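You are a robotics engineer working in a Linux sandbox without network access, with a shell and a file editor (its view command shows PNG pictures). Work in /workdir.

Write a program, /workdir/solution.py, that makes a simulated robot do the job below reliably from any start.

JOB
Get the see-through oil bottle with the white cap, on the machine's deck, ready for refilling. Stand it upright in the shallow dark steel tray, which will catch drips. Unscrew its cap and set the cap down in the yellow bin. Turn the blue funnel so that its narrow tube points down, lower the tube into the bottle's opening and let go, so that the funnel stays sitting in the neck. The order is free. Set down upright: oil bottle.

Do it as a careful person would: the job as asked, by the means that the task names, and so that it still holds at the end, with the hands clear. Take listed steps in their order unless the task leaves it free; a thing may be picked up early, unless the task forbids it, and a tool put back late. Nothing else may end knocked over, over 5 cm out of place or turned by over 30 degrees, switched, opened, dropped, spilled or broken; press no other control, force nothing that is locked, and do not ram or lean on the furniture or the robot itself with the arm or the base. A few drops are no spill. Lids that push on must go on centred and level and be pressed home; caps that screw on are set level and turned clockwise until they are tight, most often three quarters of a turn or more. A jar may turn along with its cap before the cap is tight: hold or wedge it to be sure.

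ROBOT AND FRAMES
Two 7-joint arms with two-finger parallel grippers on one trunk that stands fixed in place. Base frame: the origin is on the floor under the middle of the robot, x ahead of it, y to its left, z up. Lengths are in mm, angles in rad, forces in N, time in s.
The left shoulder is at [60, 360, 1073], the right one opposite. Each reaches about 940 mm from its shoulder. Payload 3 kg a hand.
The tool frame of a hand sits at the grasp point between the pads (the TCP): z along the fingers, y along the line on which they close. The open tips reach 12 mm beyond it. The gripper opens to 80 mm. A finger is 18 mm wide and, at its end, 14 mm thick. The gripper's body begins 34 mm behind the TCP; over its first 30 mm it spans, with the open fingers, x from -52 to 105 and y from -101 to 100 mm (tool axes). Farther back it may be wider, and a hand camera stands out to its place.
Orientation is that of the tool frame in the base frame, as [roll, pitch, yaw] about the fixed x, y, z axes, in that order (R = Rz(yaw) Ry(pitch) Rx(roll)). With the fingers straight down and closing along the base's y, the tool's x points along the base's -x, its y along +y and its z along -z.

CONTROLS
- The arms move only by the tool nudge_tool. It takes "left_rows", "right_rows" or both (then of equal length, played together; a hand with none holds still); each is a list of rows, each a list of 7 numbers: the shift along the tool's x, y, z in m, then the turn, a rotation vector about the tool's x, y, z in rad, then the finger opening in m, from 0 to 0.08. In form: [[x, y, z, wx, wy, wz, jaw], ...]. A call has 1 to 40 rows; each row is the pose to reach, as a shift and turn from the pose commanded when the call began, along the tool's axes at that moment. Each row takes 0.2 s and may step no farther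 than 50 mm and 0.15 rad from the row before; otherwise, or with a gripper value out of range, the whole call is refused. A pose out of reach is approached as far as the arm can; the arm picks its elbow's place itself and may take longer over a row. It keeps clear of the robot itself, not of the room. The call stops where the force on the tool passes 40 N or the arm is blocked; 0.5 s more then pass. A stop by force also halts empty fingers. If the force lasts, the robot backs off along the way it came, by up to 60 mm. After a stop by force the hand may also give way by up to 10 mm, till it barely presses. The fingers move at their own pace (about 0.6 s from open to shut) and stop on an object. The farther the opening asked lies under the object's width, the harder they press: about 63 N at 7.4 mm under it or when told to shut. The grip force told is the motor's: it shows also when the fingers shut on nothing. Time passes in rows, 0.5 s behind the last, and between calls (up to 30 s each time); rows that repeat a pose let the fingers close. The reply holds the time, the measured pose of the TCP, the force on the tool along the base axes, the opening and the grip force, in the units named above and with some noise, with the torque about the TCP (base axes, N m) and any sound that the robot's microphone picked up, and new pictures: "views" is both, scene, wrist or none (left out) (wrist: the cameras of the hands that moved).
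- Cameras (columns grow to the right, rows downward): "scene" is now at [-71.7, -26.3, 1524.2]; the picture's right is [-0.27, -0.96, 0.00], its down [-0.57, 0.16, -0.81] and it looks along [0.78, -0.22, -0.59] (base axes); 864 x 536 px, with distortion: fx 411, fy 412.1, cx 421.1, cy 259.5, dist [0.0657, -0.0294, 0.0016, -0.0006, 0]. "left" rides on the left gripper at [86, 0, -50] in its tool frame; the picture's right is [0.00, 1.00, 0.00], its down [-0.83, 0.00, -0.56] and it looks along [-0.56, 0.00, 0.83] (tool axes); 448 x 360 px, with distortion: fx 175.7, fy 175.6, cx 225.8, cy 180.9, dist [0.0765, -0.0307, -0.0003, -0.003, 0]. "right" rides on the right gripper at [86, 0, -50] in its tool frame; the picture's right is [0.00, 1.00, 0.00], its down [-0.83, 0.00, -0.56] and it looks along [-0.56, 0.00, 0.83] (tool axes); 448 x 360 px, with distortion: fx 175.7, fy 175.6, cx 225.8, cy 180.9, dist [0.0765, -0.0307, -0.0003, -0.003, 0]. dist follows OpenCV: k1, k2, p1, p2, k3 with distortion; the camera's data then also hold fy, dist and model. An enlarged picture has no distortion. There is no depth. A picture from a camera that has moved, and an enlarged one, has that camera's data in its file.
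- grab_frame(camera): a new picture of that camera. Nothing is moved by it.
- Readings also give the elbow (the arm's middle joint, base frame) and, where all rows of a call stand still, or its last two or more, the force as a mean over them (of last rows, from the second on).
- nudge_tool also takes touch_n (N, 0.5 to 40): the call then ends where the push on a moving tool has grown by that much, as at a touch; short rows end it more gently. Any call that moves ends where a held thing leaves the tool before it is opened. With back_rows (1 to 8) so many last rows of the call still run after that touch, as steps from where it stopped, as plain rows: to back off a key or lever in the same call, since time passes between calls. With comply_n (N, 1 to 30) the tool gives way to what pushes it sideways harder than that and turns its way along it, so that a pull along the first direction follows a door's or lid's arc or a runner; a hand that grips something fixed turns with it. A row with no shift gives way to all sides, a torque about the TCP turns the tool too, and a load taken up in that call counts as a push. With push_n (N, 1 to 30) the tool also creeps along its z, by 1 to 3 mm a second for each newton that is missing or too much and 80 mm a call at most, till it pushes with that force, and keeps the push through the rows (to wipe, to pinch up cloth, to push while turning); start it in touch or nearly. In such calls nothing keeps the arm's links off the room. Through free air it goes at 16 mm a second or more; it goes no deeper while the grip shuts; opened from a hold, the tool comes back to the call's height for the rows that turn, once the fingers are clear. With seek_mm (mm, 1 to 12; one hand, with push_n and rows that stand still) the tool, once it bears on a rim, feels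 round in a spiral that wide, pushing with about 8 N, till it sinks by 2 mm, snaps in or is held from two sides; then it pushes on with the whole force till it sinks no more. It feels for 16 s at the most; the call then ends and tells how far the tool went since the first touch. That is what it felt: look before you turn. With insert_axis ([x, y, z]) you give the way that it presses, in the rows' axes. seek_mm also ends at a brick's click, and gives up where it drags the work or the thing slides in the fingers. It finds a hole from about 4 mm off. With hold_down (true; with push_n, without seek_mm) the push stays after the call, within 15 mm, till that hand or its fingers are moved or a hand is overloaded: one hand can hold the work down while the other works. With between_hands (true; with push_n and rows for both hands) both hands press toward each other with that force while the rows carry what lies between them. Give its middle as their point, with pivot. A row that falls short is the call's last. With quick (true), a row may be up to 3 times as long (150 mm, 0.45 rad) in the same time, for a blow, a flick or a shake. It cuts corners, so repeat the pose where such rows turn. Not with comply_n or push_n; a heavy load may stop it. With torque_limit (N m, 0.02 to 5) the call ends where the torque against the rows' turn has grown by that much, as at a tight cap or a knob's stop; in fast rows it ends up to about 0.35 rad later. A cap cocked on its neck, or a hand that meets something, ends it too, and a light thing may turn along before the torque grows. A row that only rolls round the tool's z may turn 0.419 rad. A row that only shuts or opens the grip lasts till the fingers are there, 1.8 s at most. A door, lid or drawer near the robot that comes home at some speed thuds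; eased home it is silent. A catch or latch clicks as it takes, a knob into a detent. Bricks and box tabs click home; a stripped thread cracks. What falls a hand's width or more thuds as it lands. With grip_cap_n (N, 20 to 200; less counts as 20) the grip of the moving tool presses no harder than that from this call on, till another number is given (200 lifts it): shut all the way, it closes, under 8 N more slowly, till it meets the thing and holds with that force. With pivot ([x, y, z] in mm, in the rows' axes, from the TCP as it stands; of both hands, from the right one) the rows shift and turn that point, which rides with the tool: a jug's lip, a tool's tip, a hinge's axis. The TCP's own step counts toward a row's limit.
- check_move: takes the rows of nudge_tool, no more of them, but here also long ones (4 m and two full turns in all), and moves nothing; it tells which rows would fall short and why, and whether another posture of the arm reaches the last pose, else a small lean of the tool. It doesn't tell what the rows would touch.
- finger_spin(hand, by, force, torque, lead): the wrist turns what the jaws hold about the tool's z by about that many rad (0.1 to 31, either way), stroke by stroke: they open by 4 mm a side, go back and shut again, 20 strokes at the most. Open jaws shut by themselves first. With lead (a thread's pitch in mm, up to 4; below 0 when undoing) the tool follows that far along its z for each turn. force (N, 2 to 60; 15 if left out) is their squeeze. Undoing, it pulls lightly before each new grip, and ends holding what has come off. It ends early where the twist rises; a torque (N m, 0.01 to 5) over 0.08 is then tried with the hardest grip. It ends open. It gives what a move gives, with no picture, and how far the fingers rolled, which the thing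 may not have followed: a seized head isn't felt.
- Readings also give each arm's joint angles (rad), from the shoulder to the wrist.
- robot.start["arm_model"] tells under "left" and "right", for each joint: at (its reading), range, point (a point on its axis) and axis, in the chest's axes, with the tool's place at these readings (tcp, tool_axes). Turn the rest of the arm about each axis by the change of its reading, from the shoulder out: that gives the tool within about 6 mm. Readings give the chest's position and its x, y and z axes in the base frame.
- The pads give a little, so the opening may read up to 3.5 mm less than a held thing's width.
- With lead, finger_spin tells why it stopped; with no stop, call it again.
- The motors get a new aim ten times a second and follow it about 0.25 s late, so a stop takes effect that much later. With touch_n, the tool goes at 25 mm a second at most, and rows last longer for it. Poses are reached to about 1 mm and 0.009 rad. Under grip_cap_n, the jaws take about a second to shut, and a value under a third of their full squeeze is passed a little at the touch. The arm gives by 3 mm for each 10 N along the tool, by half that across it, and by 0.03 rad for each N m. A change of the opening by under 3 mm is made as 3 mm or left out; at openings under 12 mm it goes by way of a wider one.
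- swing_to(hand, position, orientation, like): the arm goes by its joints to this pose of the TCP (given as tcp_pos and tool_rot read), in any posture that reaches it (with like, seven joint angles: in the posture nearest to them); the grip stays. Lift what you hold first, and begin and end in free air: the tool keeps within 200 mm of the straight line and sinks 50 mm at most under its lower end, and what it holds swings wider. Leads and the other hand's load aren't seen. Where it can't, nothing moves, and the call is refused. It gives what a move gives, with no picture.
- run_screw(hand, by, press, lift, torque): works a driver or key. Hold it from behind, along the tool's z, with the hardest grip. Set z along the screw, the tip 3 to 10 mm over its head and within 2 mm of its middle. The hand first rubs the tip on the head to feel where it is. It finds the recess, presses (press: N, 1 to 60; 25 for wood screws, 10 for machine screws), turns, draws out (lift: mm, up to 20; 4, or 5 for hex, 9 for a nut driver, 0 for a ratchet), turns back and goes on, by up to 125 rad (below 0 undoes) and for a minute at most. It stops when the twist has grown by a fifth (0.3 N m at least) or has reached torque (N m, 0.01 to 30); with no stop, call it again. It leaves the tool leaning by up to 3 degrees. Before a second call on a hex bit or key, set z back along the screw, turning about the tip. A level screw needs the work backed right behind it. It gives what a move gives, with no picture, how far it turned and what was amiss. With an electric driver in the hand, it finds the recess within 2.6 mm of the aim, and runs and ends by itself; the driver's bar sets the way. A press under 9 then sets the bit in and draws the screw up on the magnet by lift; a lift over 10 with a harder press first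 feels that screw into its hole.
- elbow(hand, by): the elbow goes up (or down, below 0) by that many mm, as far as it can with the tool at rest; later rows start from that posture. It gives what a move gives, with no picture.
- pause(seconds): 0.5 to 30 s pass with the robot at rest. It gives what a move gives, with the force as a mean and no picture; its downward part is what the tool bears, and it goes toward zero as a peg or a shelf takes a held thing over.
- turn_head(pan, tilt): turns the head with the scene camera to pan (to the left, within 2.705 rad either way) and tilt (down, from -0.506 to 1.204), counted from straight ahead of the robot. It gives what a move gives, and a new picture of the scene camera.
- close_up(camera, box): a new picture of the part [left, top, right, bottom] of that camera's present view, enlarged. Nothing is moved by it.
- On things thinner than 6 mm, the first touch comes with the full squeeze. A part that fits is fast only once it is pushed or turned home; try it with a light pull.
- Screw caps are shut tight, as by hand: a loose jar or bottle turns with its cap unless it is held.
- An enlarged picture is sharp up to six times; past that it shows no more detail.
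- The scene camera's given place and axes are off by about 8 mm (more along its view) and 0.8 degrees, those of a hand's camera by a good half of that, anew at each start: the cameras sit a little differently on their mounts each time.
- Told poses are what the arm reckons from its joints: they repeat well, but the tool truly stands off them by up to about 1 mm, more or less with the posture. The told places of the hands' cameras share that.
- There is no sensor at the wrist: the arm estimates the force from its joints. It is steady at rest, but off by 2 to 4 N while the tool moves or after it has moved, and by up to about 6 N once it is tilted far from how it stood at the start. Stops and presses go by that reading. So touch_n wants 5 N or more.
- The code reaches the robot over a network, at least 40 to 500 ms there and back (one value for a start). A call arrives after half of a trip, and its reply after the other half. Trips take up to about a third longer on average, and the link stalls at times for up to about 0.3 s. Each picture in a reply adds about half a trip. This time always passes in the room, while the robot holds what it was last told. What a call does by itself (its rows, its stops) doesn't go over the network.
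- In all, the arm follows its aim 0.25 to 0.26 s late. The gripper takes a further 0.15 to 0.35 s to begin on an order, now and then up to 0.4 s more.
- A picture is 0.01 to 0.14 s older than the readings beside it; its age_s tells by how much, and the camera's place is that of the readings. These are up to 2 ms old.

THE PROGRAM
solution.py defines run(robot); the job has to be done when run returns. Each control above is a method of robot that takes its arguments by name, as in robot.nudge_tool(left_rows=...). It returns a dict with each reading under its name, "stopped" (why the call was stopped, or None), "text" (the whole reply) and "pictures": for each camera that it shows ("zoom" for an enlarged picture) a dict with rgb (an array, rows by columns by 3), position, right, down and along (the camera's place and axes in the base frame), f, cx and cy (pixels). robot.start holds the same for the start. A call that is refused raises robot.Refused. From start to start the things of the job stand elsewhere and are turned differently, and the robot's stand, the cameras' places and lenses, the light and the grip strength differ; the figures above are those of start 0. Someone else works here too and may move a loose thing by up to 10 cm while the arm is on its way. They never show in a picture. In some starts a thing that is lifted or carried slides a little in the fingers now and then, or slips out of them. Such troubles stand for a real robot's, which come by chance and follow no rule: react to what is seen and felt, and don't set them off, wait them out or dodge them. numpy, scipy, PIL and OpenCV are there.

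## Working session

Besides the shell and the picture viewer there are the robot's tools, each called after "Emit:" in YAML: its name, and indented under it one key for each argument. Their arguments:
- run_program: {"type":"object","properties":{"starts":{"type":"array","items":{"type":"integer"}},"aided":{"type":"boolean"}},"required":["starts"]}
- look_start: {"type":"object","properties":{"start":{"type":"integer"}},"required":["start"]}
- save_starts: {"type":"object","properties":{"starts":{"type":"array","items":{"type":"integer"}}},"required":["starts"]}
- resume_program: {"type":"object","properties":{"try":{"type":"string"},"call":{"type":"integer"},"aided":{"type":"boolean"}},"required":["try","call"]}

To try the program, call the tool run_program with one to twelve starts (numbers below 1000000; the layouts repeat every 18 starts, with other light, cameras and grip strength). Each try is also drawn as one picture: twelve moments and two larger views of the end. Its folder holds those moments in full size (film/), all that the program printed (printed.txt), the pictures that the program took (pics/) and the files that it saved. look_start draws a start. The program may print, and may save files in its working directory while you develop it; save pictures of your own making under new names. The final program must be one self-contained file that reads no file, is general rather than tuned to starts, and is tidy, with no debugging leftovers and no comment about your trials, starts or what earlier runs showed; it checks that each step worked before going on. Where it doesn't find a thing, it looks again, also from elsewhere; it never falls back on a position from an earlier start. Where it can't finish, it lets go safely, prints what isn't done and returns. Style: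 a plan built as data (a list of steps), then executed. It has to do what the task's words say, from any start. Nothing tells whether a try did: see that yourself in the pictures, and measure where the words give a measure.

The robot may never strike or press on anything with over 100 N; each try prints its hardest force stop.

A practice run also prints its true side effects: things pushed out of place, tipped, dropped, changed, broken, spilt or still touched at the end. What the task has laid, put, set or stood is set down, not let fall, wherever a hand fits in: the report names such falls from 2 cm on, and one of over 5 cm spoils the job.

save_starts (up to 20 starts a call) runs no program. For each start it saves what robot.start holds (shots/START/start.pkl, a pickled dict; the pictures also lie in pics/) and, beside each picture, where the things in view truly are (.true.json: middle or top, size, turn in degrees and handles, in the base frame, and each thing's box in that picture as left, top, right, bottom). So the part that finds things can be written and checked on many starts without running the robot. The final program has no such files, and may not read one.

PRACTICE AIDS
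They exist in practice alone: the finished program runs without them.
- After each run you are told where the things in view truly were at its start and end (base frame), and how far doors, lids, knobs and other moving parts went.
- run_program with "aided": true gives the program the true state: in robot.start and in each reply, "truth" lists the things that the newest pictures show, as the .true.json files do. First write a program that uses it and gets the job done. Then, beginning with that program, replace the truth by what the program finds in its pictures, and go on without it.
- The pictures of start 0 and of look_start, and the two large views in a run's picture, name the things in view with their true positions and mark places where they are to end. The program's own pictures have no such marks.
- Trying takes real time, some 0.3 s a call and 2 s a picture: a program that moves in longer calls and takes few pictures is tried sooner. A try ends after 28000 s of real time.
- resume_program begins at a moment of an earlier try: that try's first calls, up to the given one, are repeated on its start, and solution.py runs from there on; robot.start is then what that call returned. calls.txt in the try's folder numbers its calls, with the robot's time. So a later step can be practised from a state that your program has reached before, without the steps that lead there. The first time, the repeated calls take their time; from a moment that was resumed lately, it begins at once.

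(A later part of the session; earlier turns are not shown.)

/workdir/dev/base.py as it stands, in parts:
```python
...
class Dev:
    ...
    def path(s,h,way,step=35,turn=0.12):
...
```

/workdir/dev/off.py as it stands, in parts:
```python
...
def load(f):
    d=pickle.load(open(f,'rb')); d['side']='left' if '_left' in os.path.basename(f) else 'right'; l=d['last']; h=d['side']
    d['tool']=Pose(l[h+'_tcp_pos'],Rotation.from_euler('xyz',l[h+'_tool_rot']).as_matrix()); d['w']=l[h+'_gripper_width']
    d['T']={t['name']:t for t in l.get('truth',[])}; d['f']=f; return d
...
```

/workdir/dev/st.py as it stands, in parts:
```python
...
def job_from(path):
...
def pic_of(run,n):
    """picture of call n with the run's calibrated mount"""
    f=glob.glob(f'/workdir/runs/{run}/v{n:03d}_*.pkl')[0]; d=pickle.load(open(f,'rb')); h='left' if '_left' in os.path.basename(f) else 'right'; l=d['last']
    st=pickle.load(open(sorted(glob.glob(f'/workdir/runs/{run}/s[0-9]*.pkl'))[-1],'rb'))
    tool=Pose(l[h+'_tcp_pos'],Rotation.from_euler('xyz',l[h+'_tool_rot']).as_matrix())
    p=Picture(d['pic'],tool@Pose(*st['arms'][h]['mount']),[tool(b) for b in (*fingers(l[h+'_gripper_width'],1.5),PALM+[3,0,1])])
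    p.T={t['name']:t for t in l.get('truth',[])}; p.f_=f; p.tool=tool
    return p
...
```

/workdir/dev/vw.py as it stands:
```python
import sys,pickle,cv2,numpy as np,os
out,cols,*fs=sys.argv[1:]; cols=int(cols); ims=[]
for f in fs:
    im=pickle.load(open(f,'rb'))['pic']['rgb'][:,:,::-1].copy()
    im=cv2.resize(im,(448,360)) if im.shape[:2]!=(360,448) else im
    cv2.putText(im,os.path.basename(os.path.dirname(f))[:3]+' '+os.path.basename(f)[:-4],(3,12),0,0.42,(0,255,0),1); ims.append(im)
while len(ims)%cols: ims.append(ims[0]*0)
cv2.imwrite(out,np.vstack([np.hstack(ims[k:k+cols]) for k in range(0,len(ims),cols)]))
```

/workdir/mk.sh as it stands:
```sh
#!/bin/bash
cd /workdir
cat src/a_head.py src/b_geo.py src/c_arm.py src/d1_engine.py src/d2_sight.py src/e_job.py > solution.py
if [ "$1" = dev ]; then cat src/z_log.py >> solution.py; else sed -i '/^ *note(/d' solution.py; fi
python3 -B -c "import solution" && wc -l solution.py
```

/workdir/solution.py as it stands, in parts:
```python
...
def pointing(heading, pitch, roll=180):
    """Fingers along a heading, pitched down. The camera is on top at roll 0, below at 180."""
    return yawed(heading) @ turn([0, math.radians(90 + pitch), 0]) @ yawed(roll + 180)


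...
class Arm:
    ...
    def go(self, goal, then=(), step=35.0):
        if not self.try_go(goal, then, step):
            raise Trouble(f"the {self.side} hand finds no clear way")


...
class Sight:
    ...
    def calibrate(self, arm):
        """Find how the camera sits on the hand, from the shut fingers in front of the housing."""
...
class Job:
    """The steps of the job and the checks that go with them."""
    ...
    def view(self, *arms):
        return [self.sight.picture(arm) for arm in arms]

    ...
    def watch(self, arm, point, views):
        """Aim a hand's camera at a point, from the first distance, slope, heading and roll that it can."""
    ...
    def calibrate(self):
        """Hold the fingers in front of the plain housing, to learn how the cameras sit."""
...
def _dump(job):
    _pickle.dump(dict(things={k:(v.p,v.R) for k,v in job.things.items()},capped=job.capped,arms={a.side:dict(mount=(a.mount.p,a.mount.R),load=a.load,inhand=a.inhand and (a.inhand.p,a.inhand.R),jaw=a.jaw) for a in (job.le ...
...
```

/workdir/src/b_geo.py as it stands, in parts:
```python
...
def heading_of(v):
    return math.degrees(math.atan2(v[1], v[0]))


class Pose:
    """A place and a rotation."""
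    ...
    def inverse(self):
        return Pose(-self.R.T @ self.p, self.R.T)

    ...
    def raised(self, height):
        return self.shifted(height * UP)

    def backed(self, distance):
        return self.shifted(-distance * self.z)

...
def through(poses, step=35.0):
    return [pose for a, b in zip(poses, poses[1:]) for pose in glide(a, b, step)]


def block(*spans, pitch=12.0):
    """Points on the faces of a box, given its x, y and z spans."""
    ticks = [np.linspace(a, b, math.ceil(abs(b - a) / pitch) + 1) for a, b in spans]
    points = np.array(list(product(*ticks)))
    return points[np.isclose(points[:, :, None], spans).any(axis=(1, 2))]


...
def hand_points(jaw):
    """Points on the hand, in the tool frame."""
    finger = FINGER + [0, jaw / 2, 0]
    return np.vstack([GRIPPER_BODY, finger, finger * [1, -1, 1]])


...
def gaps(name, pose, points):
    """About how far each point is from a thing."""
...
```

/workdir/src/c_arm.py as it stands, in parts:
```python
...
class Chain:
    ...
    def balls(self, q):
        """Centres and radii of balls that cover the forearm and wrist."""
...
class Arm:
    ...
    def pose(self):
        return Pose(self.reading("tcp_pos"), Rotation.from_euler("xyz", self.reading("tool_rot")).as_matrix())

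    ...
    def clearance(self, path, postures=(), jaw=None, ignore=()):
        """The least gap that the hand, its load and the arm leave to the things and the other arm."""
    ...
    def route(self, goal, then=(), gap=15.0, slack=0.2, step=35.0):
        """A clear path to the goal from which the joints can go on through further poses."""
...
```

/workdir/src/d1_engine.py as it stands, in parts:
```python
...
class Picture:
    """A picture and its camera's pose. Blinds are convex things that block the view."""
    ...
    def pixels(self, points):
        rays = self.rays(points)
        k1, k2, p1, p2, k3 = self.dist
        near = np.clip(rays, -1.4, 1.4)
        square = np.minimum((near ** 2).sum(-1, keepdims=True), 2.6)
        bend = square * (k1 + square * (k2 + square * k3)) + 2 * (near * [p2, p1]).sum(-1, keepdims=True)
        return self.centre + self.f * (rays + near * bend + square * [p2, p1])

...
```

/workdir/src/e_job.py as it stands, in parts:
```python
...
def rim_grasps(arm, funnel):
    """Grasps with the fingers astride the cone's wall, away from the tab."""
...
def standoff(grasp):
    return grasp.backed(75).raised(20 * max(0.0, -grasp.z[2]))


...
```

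```bash
cd /workdir && sed -n '/== turn the funnel over/,$p' runs/024_start4/log.txt | cut -c1-200 | head -80; ls runs/024_start4/s*.pkl; python3 dev/vw.py pics/x.png 3 runs/024_start4/v17[1-4]*.pkl
```

```text
== turn the funnel over
162 r t605.0 n13 [759.7 -80.1 1028.6] F[1.8 -1.0 -0.2] w44.1/0.1 q[0.42 0.45 -0.08 1.88 -0.27 0.04 0.32]
   163 see funnel x1 ok q1.04/0.00 n1 [808.5 -60.4 859.9] tilt 0.0 yaw -90 err [-1.5 -1.4  0.4] dtilt 0.0
164 r t607.8 n4 [779.5 -67.4 988.7] F[1.8 -0.3 0.2] w44.1/0.0 q[0.52 0.59 -0.18 1.78 -0.26 -0.01 0.4]
165 r t609.9 n8 [807.4 -62.0 961.6] F[3.0 -0.1 2.0] w44.1/0.0 q[0.49 0.71 -0.16 1.65 -0.25 0.02 0.4]
   166 see funnel x1 ok q0.96/0.00 n1 [809.  -59.8 859.6] tilt 0.0 yaw -90 err [-1.  -0.8  0.1] dtilt 0.0
167 r t612.0 n4 [807.2 -61.9 961.5] F[3.2 0.0 2.3] w16.0/67.8 q[0.49 0.71 -0.16 1.65 -0.25 0.02 0.4]
168 r t613.0 n2 [807.4 -61.9 970.9] F[2.9 -0.2 0.1] w16.0/68.1 q[0.49 0.69 -0.16 1.65 -0.25 0.04 0.39]
      * funnel [810.0, -71.0, 932.0] -90.0 0
169 r t614.9 n5 [807.0 -61.1 1017.2] F[3.1 -0.4 -1.6] w16.0/68.2 q[0.47 0.61 -0.13 1.65 -0.24 0.11 0.36]
      * funnel [810.0, -71.0, 978.0] -90.0 0
170 r t620.4 n24 [734.2 -206.9 1100.2] F[0.1 -3.2 -2.0] w16.0/67.6 q[-1.1 0.89 1.47 2.01 0.86 0.28 1.23]
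      * funnel [743.0, -173.0, 1120.0] 158.0 120
   171 see funnel x1 ok q0.87/0.00 n1 [ 778.3 -128.6 1149.8] tilt 119.8 yaw 156 err [-1.   1.5  0.7] dtilt -0.2
172 l t626.2 n19 [762.3 -29.8 1130.9] F[-8.0 -4.1 28.0] w36.1/0.1 q[0.05 0.79 0.37 1.17 1.27 1.23 0.34]
   174 see funnel x2 ok q0.81/0.00 n3 [ 777.4 -129.2 1151. ] tilt 121.7 yaw 153 err [-0.5  2.6 -0.9] dtilt 0.7
175 l t628.1 n4 [767.6 -41.4 1127.1] F[-1.0 -1.9 -2.1] w36.1/0.1 q[0.09 0.83 0.35 1.09 1.22 1.24 0.34] >> stops so far: 1, the hardest at 42 N stopped in row 3 (left hand): the force on the tool passe
TROUBLE the left hand stopped: stopped in row 3 (left hand): the force on the tool passed its limit at 42 N (the readings are from after the stop); the commanded pose is now the measured one
176 l t629.6 n4 [766.3 -41.3 1131.5] F[-3.1 -1.2 -1.5] w50.2/0.0 q[0.08 0.84 0.37 1.09 1.24 1.25 0.32] >> stops so far: 1, the hardest at 42 N
177 l t632.0 n9 [775.6 32.5 1145.4] F[-2.3 -2.1 -2.9] w50.2/0.2 q[-0.03 0.78 0.35 1.14 1.23 1.36 0.31] >> stops so far: 1, the hardest at 42 N
      * lube oil bottle [756.0, 118.0, 965.0] -104.0 6
178 r t634.1 n7 [753.8 -399.7 1230.0] F[1.4 -3.7 -2.0] w16.0/67.9 q[-1.35 0.72 1.42 1.71 0.69 0.83 1.52] >> stops so far: 1, the hardest at 42 N
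      * funnel [762.0, -365.0, 1249.0] 158.0 120
179 l t637.5 n14 [560.7 400.5 1249.6] F[-0.9 0.6 -0.7] w50.2/0.0 q[-0.2 -0.29 0.1 1.97 0.05 1.28 -0.11] >> stops so far: 1, the hardest at 42 N
      * lube oil bottle [755.0, 107.0, 963.0] -104.0 0
cpu 2.8
== turn the funnel over
180 r t639.7 n7 [733.3 -208.3 1102.9] F[2.9 -3.5 -1.8] w16.0/68.3 q[-1.07 1.14 1.64 2.09 0.84 -0.23 0.85] >> stops so far: 1, the hardest at 42 N
      * funnel [744.0, -173.0, 1118.0] 147.0 119
   181 see funnel x1 ok q0.89/0.00 n1 [ 778.9 -129.  1150.2] tilt 117.7 yaw 142 err [-0.8  2.2  0.7] dtilt -1.3
182 l t645.1 n15 [726.6 -82.5 1247.4] F[-0.5 0.2 -2.7] w36.1/0.1 q[0.24 0.66 0.4 0.92 0.37 1.16 -0.65] >> stops so far: 1, the hardest at 42 N
   184 see funnel x2 ok q0.82/0.00 n1 [ 779.8 -130.  1150.4] tilt 118.1 yaw 143 err [-0.   1.3  0.9] dtilt -0.9
185 l t648.7 n5 [735.1 -110.4 1207.1] F[-1.4 1.3 -1.9] w36.1/0.0 q[0.31 0.76 0.38 0.84 0.33 1.13 -0.61] >> stops so far: 1, the hardest at 42 N
186 l t650.8 n8 [738.0 -134.4 1177.1] F[-1.9 0.5 0.2] w36.1/0.0 q[0.36 0.85 0.37 0.76 0.3 1.13 -0.59] >> stops so far: 1, the hardest at 42 N
   188 see funnel x2 ok q0.67/0.00 n5 [ 780.  -129.9 1149.8] tilt 118.9 yaw 143 err [ 0.7  1.7 -0.6] dtilt -0.1
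189 l t653.1 n4 [737.4 -135.1 1177.6] F[-1.9 -0.4 0.7] w4.2/67.9 q[0.36 0.86 0.38 0.75 0.31 1.13 -0.6] >> stops so far: 1, the hardest at 42 N
190 r t654.9 n4 [734.1 -208.6 1102.6] F[1.5 -3.0 -0.8] w31.9/0.1 q[-1.07 1.14 1.64 2.09 0.84 -0.22 0.85] >> stops so far: 1, the hardest at 42 N
      * funnel [746.0, -170.0, 1116.0] 152.0 119
191 r t656.4 n4 [734.2 -208.6 1102.6] F[1.4 -3.0 -0.7] w44.1/0.0 q[-1.07 1.14 1.64 2.09 0.84 -0.22 0.85] >> stops so far: 1, the hardest at 42 N
192 r t657.6 n3 [685.4 -256.8 1119.2] F[1.9 -3.0 -0.9] w44.1/0.1 q[-1.32 1.1 1.74 2.27 0.89 -0.17 0.86] >> stops so far: 1, the hardest at 42 N
cpu 1.6
== seat the funnel in the neck
   193 see funnel x1 ok q0.69/0.00 n5 [ 779.9 -126.1 1146.6] tilt 118.6 yaw 148 err [ 0.9  1.  -0.9] dtilt -0.4
194 l t661.1 n13 [719.5 143.7 1209.8] F[-1.2 -0.7 -0.9] w4.0/67.6 q[-0.16 0.16 0.46 1.7 0.26 0.82 -2.29] >> stops so far: 1, the hardest at 42 N
      * funnel [757.0, 117.0, 1156.0] 84.0 180
195 r t667.4 n24 [694.4 -37.1 1177.1] F[1.7 -3.2 -1.4] w44.1/0.0 q[-0.56 0.47 1.18 1.66 -0.25 0.8 -0.12] >> stops so far: 1, the hardest at 42 N
      * funnel [755.0, 119.0, 1156.0] 84.0 177
196 r t668.5 n3 [694.6 -9.9 1184.5] F[0.0 -1.1 -0.7] w44.1/0.1 q[-0.42 0.58 1.16 1.48 -0.39 1.01 -0.34] >> stops so far: 1, the hardest at 42 N
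   198 see bottle x2 ok q0.90/0.29 n11 [756.6 107.2 863.6] tilt 0.1 yaw 23 err [ 1.6  0.  -0.4] dtilt 0.1
   198 see funnel x2 ok q0.73/0.00 n5 [ 756.4  105.5 1218.5] tilt 176.6 yaw 75 err [ 1.  -1.7  0.4] dtilt -0.4
199 l t670.4 n2 [720.7 144.8 1192.8] F[-1.2 0.2 -0.7] w2.9/67.6 q[-0.18 0.15 0.48 1.78 0.34 0.7 -2.37] >> stops so far: 1, the hardest at 42 N
      * funnel [758.0, 118.0, 1142.0] 84.0 179
   201 see bottle x2 ok q0.88/0.32 n11 [756.6 107.2 863.6] tilt 0.1 yaw 23 err [ 1.6  0.  -0.4] dtilt 0.1
   201 see funnel x2 ok q0.74/0.00 n5 [ 757.   108.2 1204.3] tilt 179.8 yaw 77 err [ 1.4 -0.2 -0.2] dtilt 0.8
202 l t676.3 n21 [720.6 144.2 1121.6] F[-0.9 0.1 0.2] w2.9/67.9 q[-0.17 0.21 0.48 1.9 0.38 0.54 -2.44] >> stops so far: 1, the hardest at 42 N stopped in row 21 (left hand): the force on the tool chan
      * funnel [758.0, 117.0, 1071.0] 84.0 179
203 l t677.0 n1 [720.5 144.3 1123.2] F[-1.0 1.2 -1.5] w2.9/67.7 q[-0.17 0.2 0.48 1.89 0.38 0.55 -2.44] >> stops so far: 1, the hardest at 42 N
204 l t678.1 n4 [720.5 144.1 1121.6] F[-1.6 0.5 0.5] w2.9/68.4 q[-0.17 0.21 0.48 1.9 0.38 0.54 -2.44] >> stops so far: 1, the hardest at 42 N stopped in row 3 (left hand): the force on the tool change
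205 l t679.7 n4 [721.0 144.2 1121.2] F[-1.6 0.6 -1.8] w12.0/0.0 q[-0.17 0.21 0.48 1.89 0.37 0.55 -2.43] >> stops so far: 1, the hardest at 42 N
206 l t681.5 n4 [721.0 144.2 1121.2] F[-1.6 0.6 -1.8] w23.9/0.1 q[-0.17 0.21 0.48 1.89 0.37 0.55 -2.43] >> stops so far: 1, the hardest at 42 N
207 l t683.3 n4 [721.0 144.2 1121.2] F[-1.7 0.6 -1.8] w35.9/0.0 q[-0.17 0.21 0.48 1.89 0.37 0.55 -2.43] >> stops so far: 1, the hardest at 42 N
208 l t685.0 n4 [721.0 144.2 1121.2] F[-1.6 0.6 -1.8] w48.1/0.1 q[-0.17 0.21 0.48 1.89 0.37 0.55 -2.43] >> stops so far: 1, the hardest at 42 N
209 l t686.6 n4 [721.0 144.2 1121.2] F[-1.6 0.7 -1.8] w60.1/0.0 q[-0.17 0.21 0.48 1.89 0.37 0.55 -2.43] >> stops so far: 1, the hardest at 42 N
210 l t688.8 n8 [691.6 173.6 1178.1] F[0.5 1.4 -1.2] w60.1/0.1 q[-0.22 0.04 0.47 1.93 0.46 0.68 -2.49] >> stops so far: 1, the hardest at 42 N
   212 see funnel x2 ok q0.76/0.00 n5 [ 753.8  110.4 1133.3] tilt 177.1 yaw 82 err [0.  0.8 0.5] dtilt 0.1
cpu 3.0
== clear the hands
213 r t690.9 n4 [694.6 -9.8 1184.2] F[-0.1 -0.6 -0.6] w58.0/0.1 q[-0.42 0.58 1.16 1.48 -0.39 1.0 -0.34] >> stops so far: 1, the hardest at 42 N
214 l t692.5 n4 [691.3 173.0 1178.6] F[-0.3 1.4 -1.0] w73.9/0.1 q[-0.22 0.04 0.47 1.93 0.46 0.68 -2.49] >> stops so far: 1, the hardest at 42 N
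215 r t695.5 n12 [559.5 -399.2 1249.7] F[-0.4 2.0 0.1] w58.0/0.1 q[-2.07 0.54 2.25 1.96 -0.46 1.38 0.27] >> stops so far: 1, the hardest at 42 N
216 l t700.5 n21 [558.6 399.1 1249.8] F[0.8 -1.8 -0.6] w73.9/0.1 q[-0.59 -0.33 0.42 1.98 0.17 1.29 -0.2] >> stops so far: 1, the hardest at 42 N
cpu 0.1
runs/024_start4/s000.pkl
runs/024_start4/s013.pkl
runs/024_start4/s038.pkl
runs/024_start4/s079.pkl
runs/024_start4/s082.pkl
runs/024_start4/s089.pkl
runs/024_start4/s103.pkl
runs/024_start4/s107.pkl
runs/024_start4/s121.pkl
runs/024_start4/s125.pkl
runs/024_start4/s139.pkl
runs/024_start4/s143.pkl
runs/024_start4/s157.pkl
runs/024_start4/s161.pkl
runs/024_start4/s175.pkl
runs/024_start4/s179.pkl
runs/024_start4/s192.pkl
runs/024_start4/s212.pkl
```

View /workdir/runs/024_start4/film.png

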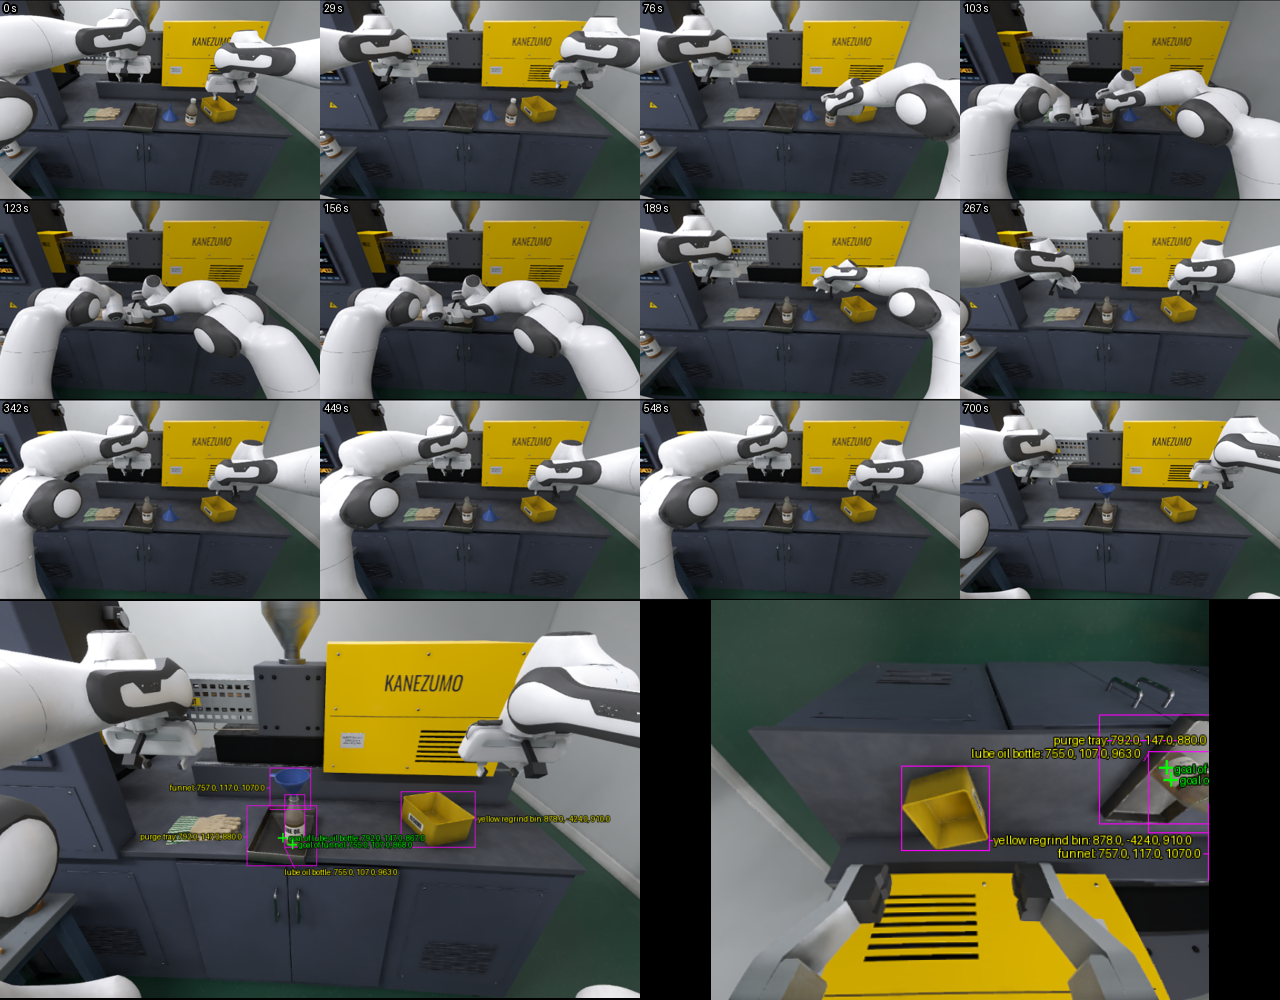

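```bash
cd /workdir && cat > dev/g1.py <<'EOF'
import sys; sys.path.insert(0,'dev')
from st import *
job=job_from('runs/024_start4/s175.pkl')
d=pickle.load(open('runs/024_start4/v173_left.pkl','rb'))['last']
job.link.readings.update(d)
L=job.left
print('tool',L.pose.p,L.pose.R.round(2))
b=job.things['bottle']; print('bottle',b.p)
top=b.raised(198).p
print('top in tool',L.pose.inverse()(top))
c,r=L.chain.balls(L.joints)
print(np.c_[L.pose.inverse()(c),r,gaps('bottle',b,c)-r])
print('hand',gaps('bottle',b,L.pose(hand_points(36))).min())
f=job.things['funnel']; print('funnel',f.p,f.R.round(2))
job=job_from('runs/024_start4/s175.pkl')
job.link.readings.update(pickle.load(open('runs/024_start4/v171_right.pkl','rb'))['last'])
L=job.left; L.jaw=36
for g,on in rim_grasps(L,f):
    loc=f.inverse()(g.p)
    way=through([standoff(g),g.backed(40),g],15)
    print(round(heading_of(loc)),g.z.round(2),g.x.round(2),round(L.clearance(way,jaw=36,ignore=['funnel']),1),bool(L.route(standoff(g),[g,*on],gap=13,slack=0.3)),bool(L.route(standoff(g),[g,*on],gap=6,slack=0.1)))
EOF
python3 dev/g1.py
```

```text
Traceback (most recent call last):
  File "/workdir/dev/g1.py", line 4, in <module>
    d=pickle.load(open('runs/024_start4/v173_left.pkl','rb'))['last']
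                  ~~~~^^^^^^^^^^^^^^^^^^^^^^^^^^^^^^^^^^^^^^
FileNotFoundError: [Errno 2] No such file or directory: 'runs/024_start4/v173_left.pkl'
```

```bash
cd /workdir && ls runs/024_start4/v17*; sed -i 's/v173_left/v174_left/' dev/g1.py; python3 dev/g1.py
```

```text
runs/024_start4/v171_right.pkl
runs/024_start4/v173_right.pkl
runs/024_start4/v174_left.pkl
tool [ 762.3  -29.8 1130.9] [[-0.8 -0.6 -0.1]
 [-0.   0.2 -1. ]
 [ 0.6 -0.8 -0.1]]
bottle [756.6 107.2 863.6]
top in tool [ -37.3   80.9 -125.2]
[[ 405.3  225.  -311.9   75.   347.3]
 [ 301.2  147.1 -281.2   65.   255.7]
 [ 197.1   69.2 -250.5   60.   170.5]
 [  81.3   29.  -207.4   55.    80.9]
 [ 107.5  -46.6 -207.4   48.   152.2]
 [ 215.5   16.3 -250.5   48.   213.3]
 [  -1.9    0.1 -240.2   52.    70.6]
 [  -1.8    0.1 -190.2   50.    46.8]
 [  -1.8    0.2 -135.2   50.    33.3]]
hand 11.775716096641734
funnel [ 777.4 -129.2 1151. ] [[-0.9  0.2 -0.4]
 [ 0.5  0.5 -0.7]
 [ 0.1 -0.8 -0.5]]
-60 [-0.  -0.5 -0.9] [ 0.7 -0.7  0.3] 35.2 False False
-60 [-0.  -0.5 -0.9] [-0.7  0.7 -0.3] 35.2 False False
60 [-0.2 -1.  -0. ] [-0.8  0.1  0.5] 15.7 False False
60 [-0.2 -1.  -0. ] [ 0.8 -0.1 -0.5] 15.7 False False
-75 [-0.1 -0.4 -0.9] [ 0.8 -0.6  0.1] 26.2 False False
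-75 [-0.1 -0.4 -0.9] [-0.8  0.6 -0.1] 26.2 False False
75 [-0.3 -0.9  0. ] [-0.9  0.3  0.3] 21.8 False False
75 [-0.3 -0.9  0. ] [ 0.9 -0.3 -0.3] 21.8 False False
-90 [-0.3 -0.3 -0.9] [ 0.9 -0.5 -0.1] 25.6 False False
-90 [-0.3 -0.3 -0.9] [-0.9  0.5  0.1] 25.6 False False
90 [-0.5 -0.9  0.1] [-0.9  0.5  0.1] 38.8 False False
90 [-0.5 -0.9  0.1] [ 0.9 -0.5 -0.1] 50.6 False False
-105 [-0.4 -0.2 -0.9] [ 0.9 -0.3 -0.3] 29.2 False False
-105 [-0.4 -0.2 -0.9] [-0.9  0.3  0.3] 29.2 False False
105 [-0.6 -0.8  0.1] [-0.8  0.6 -0.1] 37.9 False False
105 [-0.6 -0.8  0.1] [ 0.8 -0.6  0.1] 31.8 False False
-120 [-0.5 -0.2 -0.8] [ 0.8 -0.1 -0.5] 39.0 False False
-120 [-0.5 -0.2 -0.8] [-0.8  0.1  0.5] 42.4 False False
120 [-0.7 -0.7  0. ] [-0.7  0.7 -0.3] 38.5 False False
120 [-0.7 -0.7  0. ] [ 0.7 -0.7  0.3] 20.0 False False
```

```bash
cd /workdir && cat > dev/g2.py <<'EOF'
import sys; sys.path.insert(0,'dev')
from st import *
NOSE=block((-24,24),(40,104),(-150,-112))
def overlay(raw,cam,l,sides,job,scale=3):
    p=Picture(raw,cam); im=cv2.resize(raw['rgb'][:,:,::-1],None,fx=scale,fy=scale,interpolation=cv2.INTER_CUBIC).copy()
    for h in sides:
        tool=Pose(l[h+'_tcp_pos'],Rotation.from_euler('xyz',l[h+'_tool_rot']).as_matrix())
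        for pts,col in ((hand_points(l[h+'_gripper_width']),(0,255,0)),(NOSE,(0,0,255))):
            for u,v in p.pixels(tool(pts)): cv2.circle(im,(int((u+.5)*scale),int((v+.5)*scale)),1,col,-1)
    return im
ims=[]
for run,n,o in (('024_start4',171,'left'),('024_start4',174,'right'),('019_start2',117,'right'),('019_start2',112,'right'),('019_start2',43,'right'),('019_start2',31,'right')):
    p=pic_of(run,n); d=pickle.load(open(p.f_,'rb'))
    ims.append(overlay(d['pic'],p.camera,d['last'],[o],None,1.5))
a=np.vstack([np.hstack(ims[:3]),np.hstack(ims[3:])]); cv2.imwrite('pics/x.png',a)
s=pickle.load(open('runs/024_start4/s000.pkl','rb'))['readings']; raw=s['pictures']['scene']
im=overlay(raw,Pose(raw['position'],np.column_stack([raw['right'],raw['down'],raw['along']])),s,['left','right'],None,3)
cv2.imwrite('pics/y.png',im[:800,600:2400])
EOF
python3 dev/g2.py
```

```text
(no output)
```

View /workdir/pics/x.png

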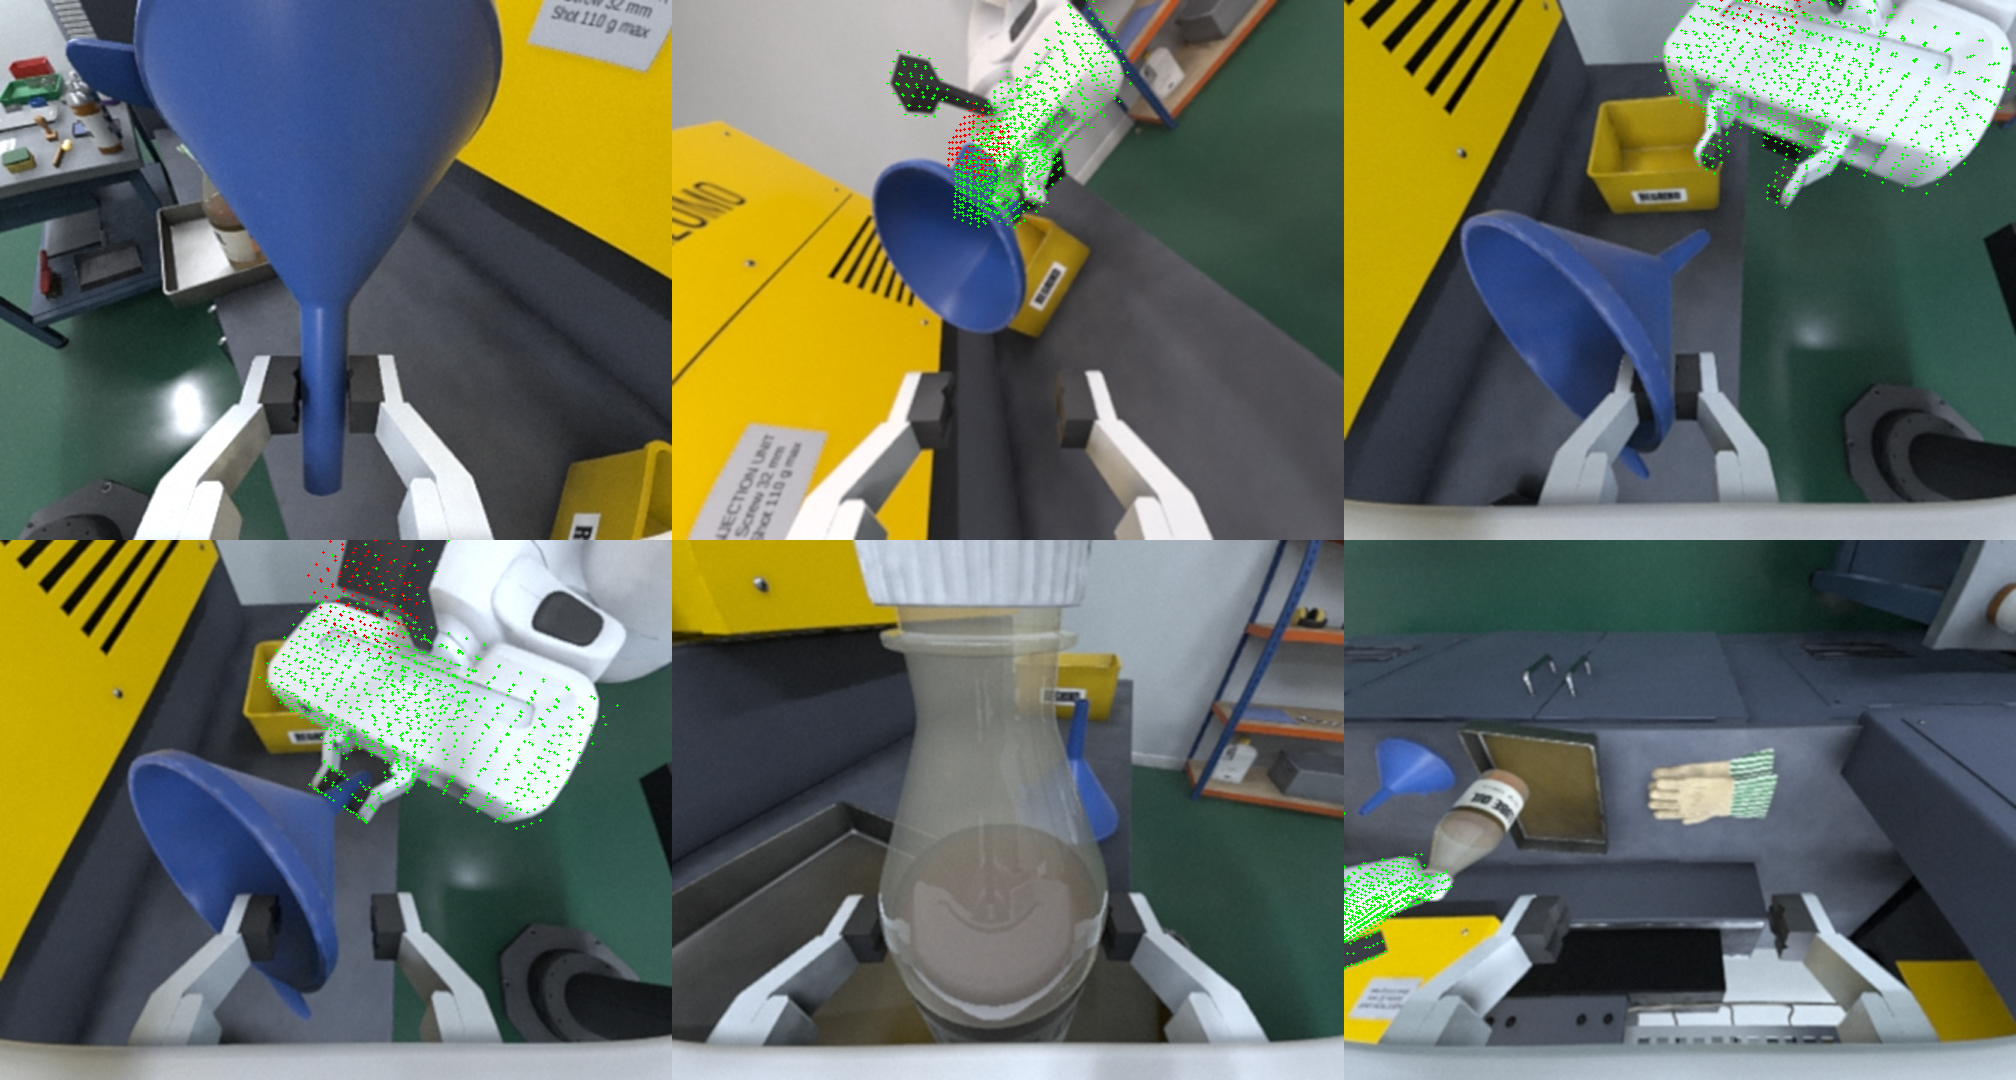

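View /workdir/pics/y.png

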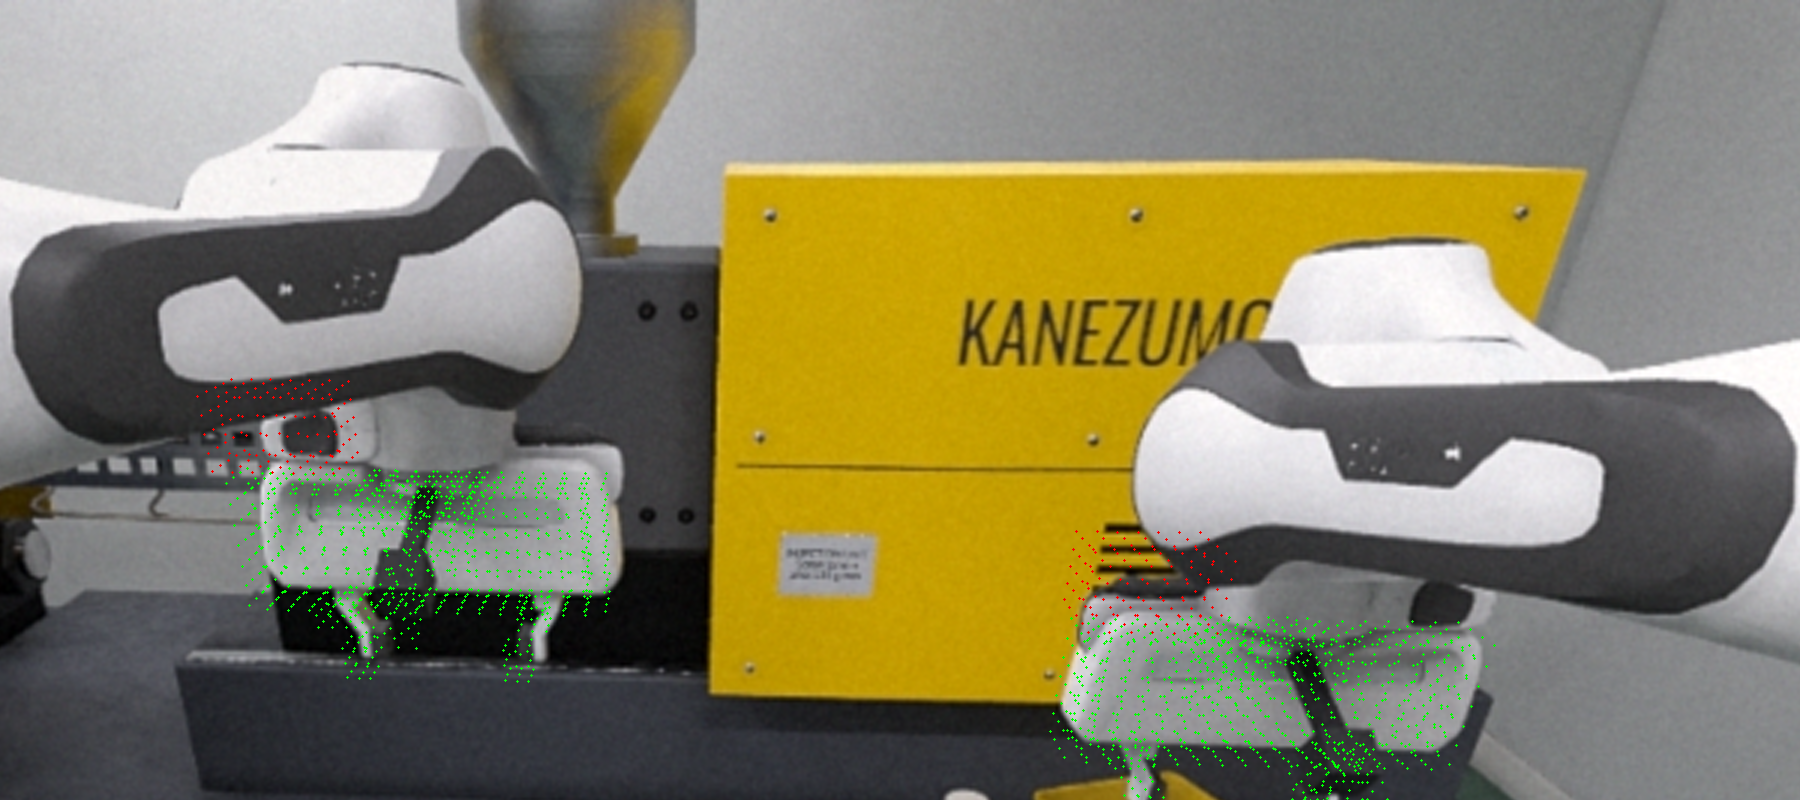

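```bash
cd /workdir && : > dev/queue.txt && ./mk.sh dev && cat >> solution.py <<'EOF'

def run(robot):
    job=Job(robot); job.calibrate(); L,R=job.left,job.right
    for yaw in (-90,-45,0,45,90,135):
        try:
            R.go(Pose([560,-120,1120],pointing(yaw,90)))
            if yaw==-90: print(job.watch(L,np.array([560,-120,1240.]),[(300,0,-90,0),(300,5,-90,0),(300,10,-90,180),(300,0,-80,90),(300,15,-70,0)]))
            job.view(L)
        except Trouble as t: print(t)
    for roll in (0,):
        try:
            R.go(Pose([560,-60,1240],pointing(80,10,roll))); job.view(L)
        except Trouble as t: print(t)
    _dump(job)
EOF
```

```text
1426 solution.py
```

Emit:
run_program:
  starts: [0]
  aided: true

```text
start 0: the program ran to its end; ended at 65 s after 31 calls; force stops 0; side effects: none; picture: runs/025_start0/film.png
truly, at the start (base frame, mm): lube oil bottle middle [868.0, -199.0, 959.0], turned -148.0 degrees; purge tray middle [890.0, 150.0, 880.0], turned 0.0 degrees; yellow regrind bin middle [863.0, -490.0, 910.0], turned -123.0 degrees; funnel middle [860.0, -70.0, 922.0], turned -90.0 degrees; oil bottle top [868.0, -199.0, 864.0], turned -148.0 degrees; lube oil bottle cap middle [868.0, -199.0, 1053.0], turned -148.0 degrees
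truly, at the end (base frame, mm): lube oil bottle middle [868.0, -199.0, 959.0], turned -148.0 degrees; purge tray middle [890.0, 150.0, 880.0], turned 0.0 degrees; yellow regrind bin middle [863.0, -490.0, 910.0], turned -123.0 degrees; funnel middle [860.0, -70.0, 922.0], turned -90.0 degrees; oil bottle top [868.0, -199.0, 864.0], turned -148.0 degrees; lube oil bottle cap middle [868.0, -199.0, 1053.0], turned -148.0 degrees
True
```

```bash
cd /workdir && ./mk.sh dev; cat > dev/g3.py <<'EOF'
import sys; sys.path.insert(0,'dev')
from st import *
run=os.path.basename(sorted(glob.glob('runs/025*'))[-1])
ns=[int(os.path.basename(f)[1:4]) for f in sorted(glob.glob(f'runs/{run}/v*left.pkl'))]
ims=[]
for n in ns:
    p=pic_of(run,n); d=pickle.load(open(p.f_,'rb')); l=d['last']; h='right'
    tool=Pose(l[h+'_tcp_pos'],Rotation.from_euler('xyz',l[h+'_tool_rot']).as_matrix())
    c=tool.inverse()(p.camera.p); print(n,c)
    s=4; im=cv2.resize(d['pic']['rgb'][:,:,::-1],None,fx=s,fy=s,interpolation=cv2.INTER_CUBIC).copy()
    for pts,col in ((hand_points(80),(0,255,0)),)+((eval(sys.argv[1]),(0,0,255)),)*(len(sys.argv)>1) if len(sys.argv)>1 else ():
        for u,v in p.pixels(tool(pts)): cv2.circle(im,(int((u+.5)*s),int((v+.5)*s)),1,col,-1)
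    u,v=(p.pixels(tool([0,0,-110]))*s).astype(int); im=cv2.getRectSubPix(im,(640,520),(float(u),float(v)))
    cv2.putText(im,f'{n} cam {c.round()}',(5,20),0,0.6,(0,255,0),2); ims.append(im)
while len(ims)%3: ims.append(ims[0]*0)
cv2.imwrite('pics/x.png',np.vstack([np.hstack(ims[k:k+3]) for k in range(0,len(ims),3)]))
EOF
python3 dev/g3.py
```

```text
1426 solution.py
18 [ 300.     1.3 -120. ]
20 [ 212.1  213.8 -118.6]
22 [  -1.4  299.4 -119.9]
24 [-211.2  212.8 -119.6]
26 [-300.5   -1.  -120. ]
28 [-212.2 -213.1 -116.9]
31 [ 41.8 -40.1 232.3]
```

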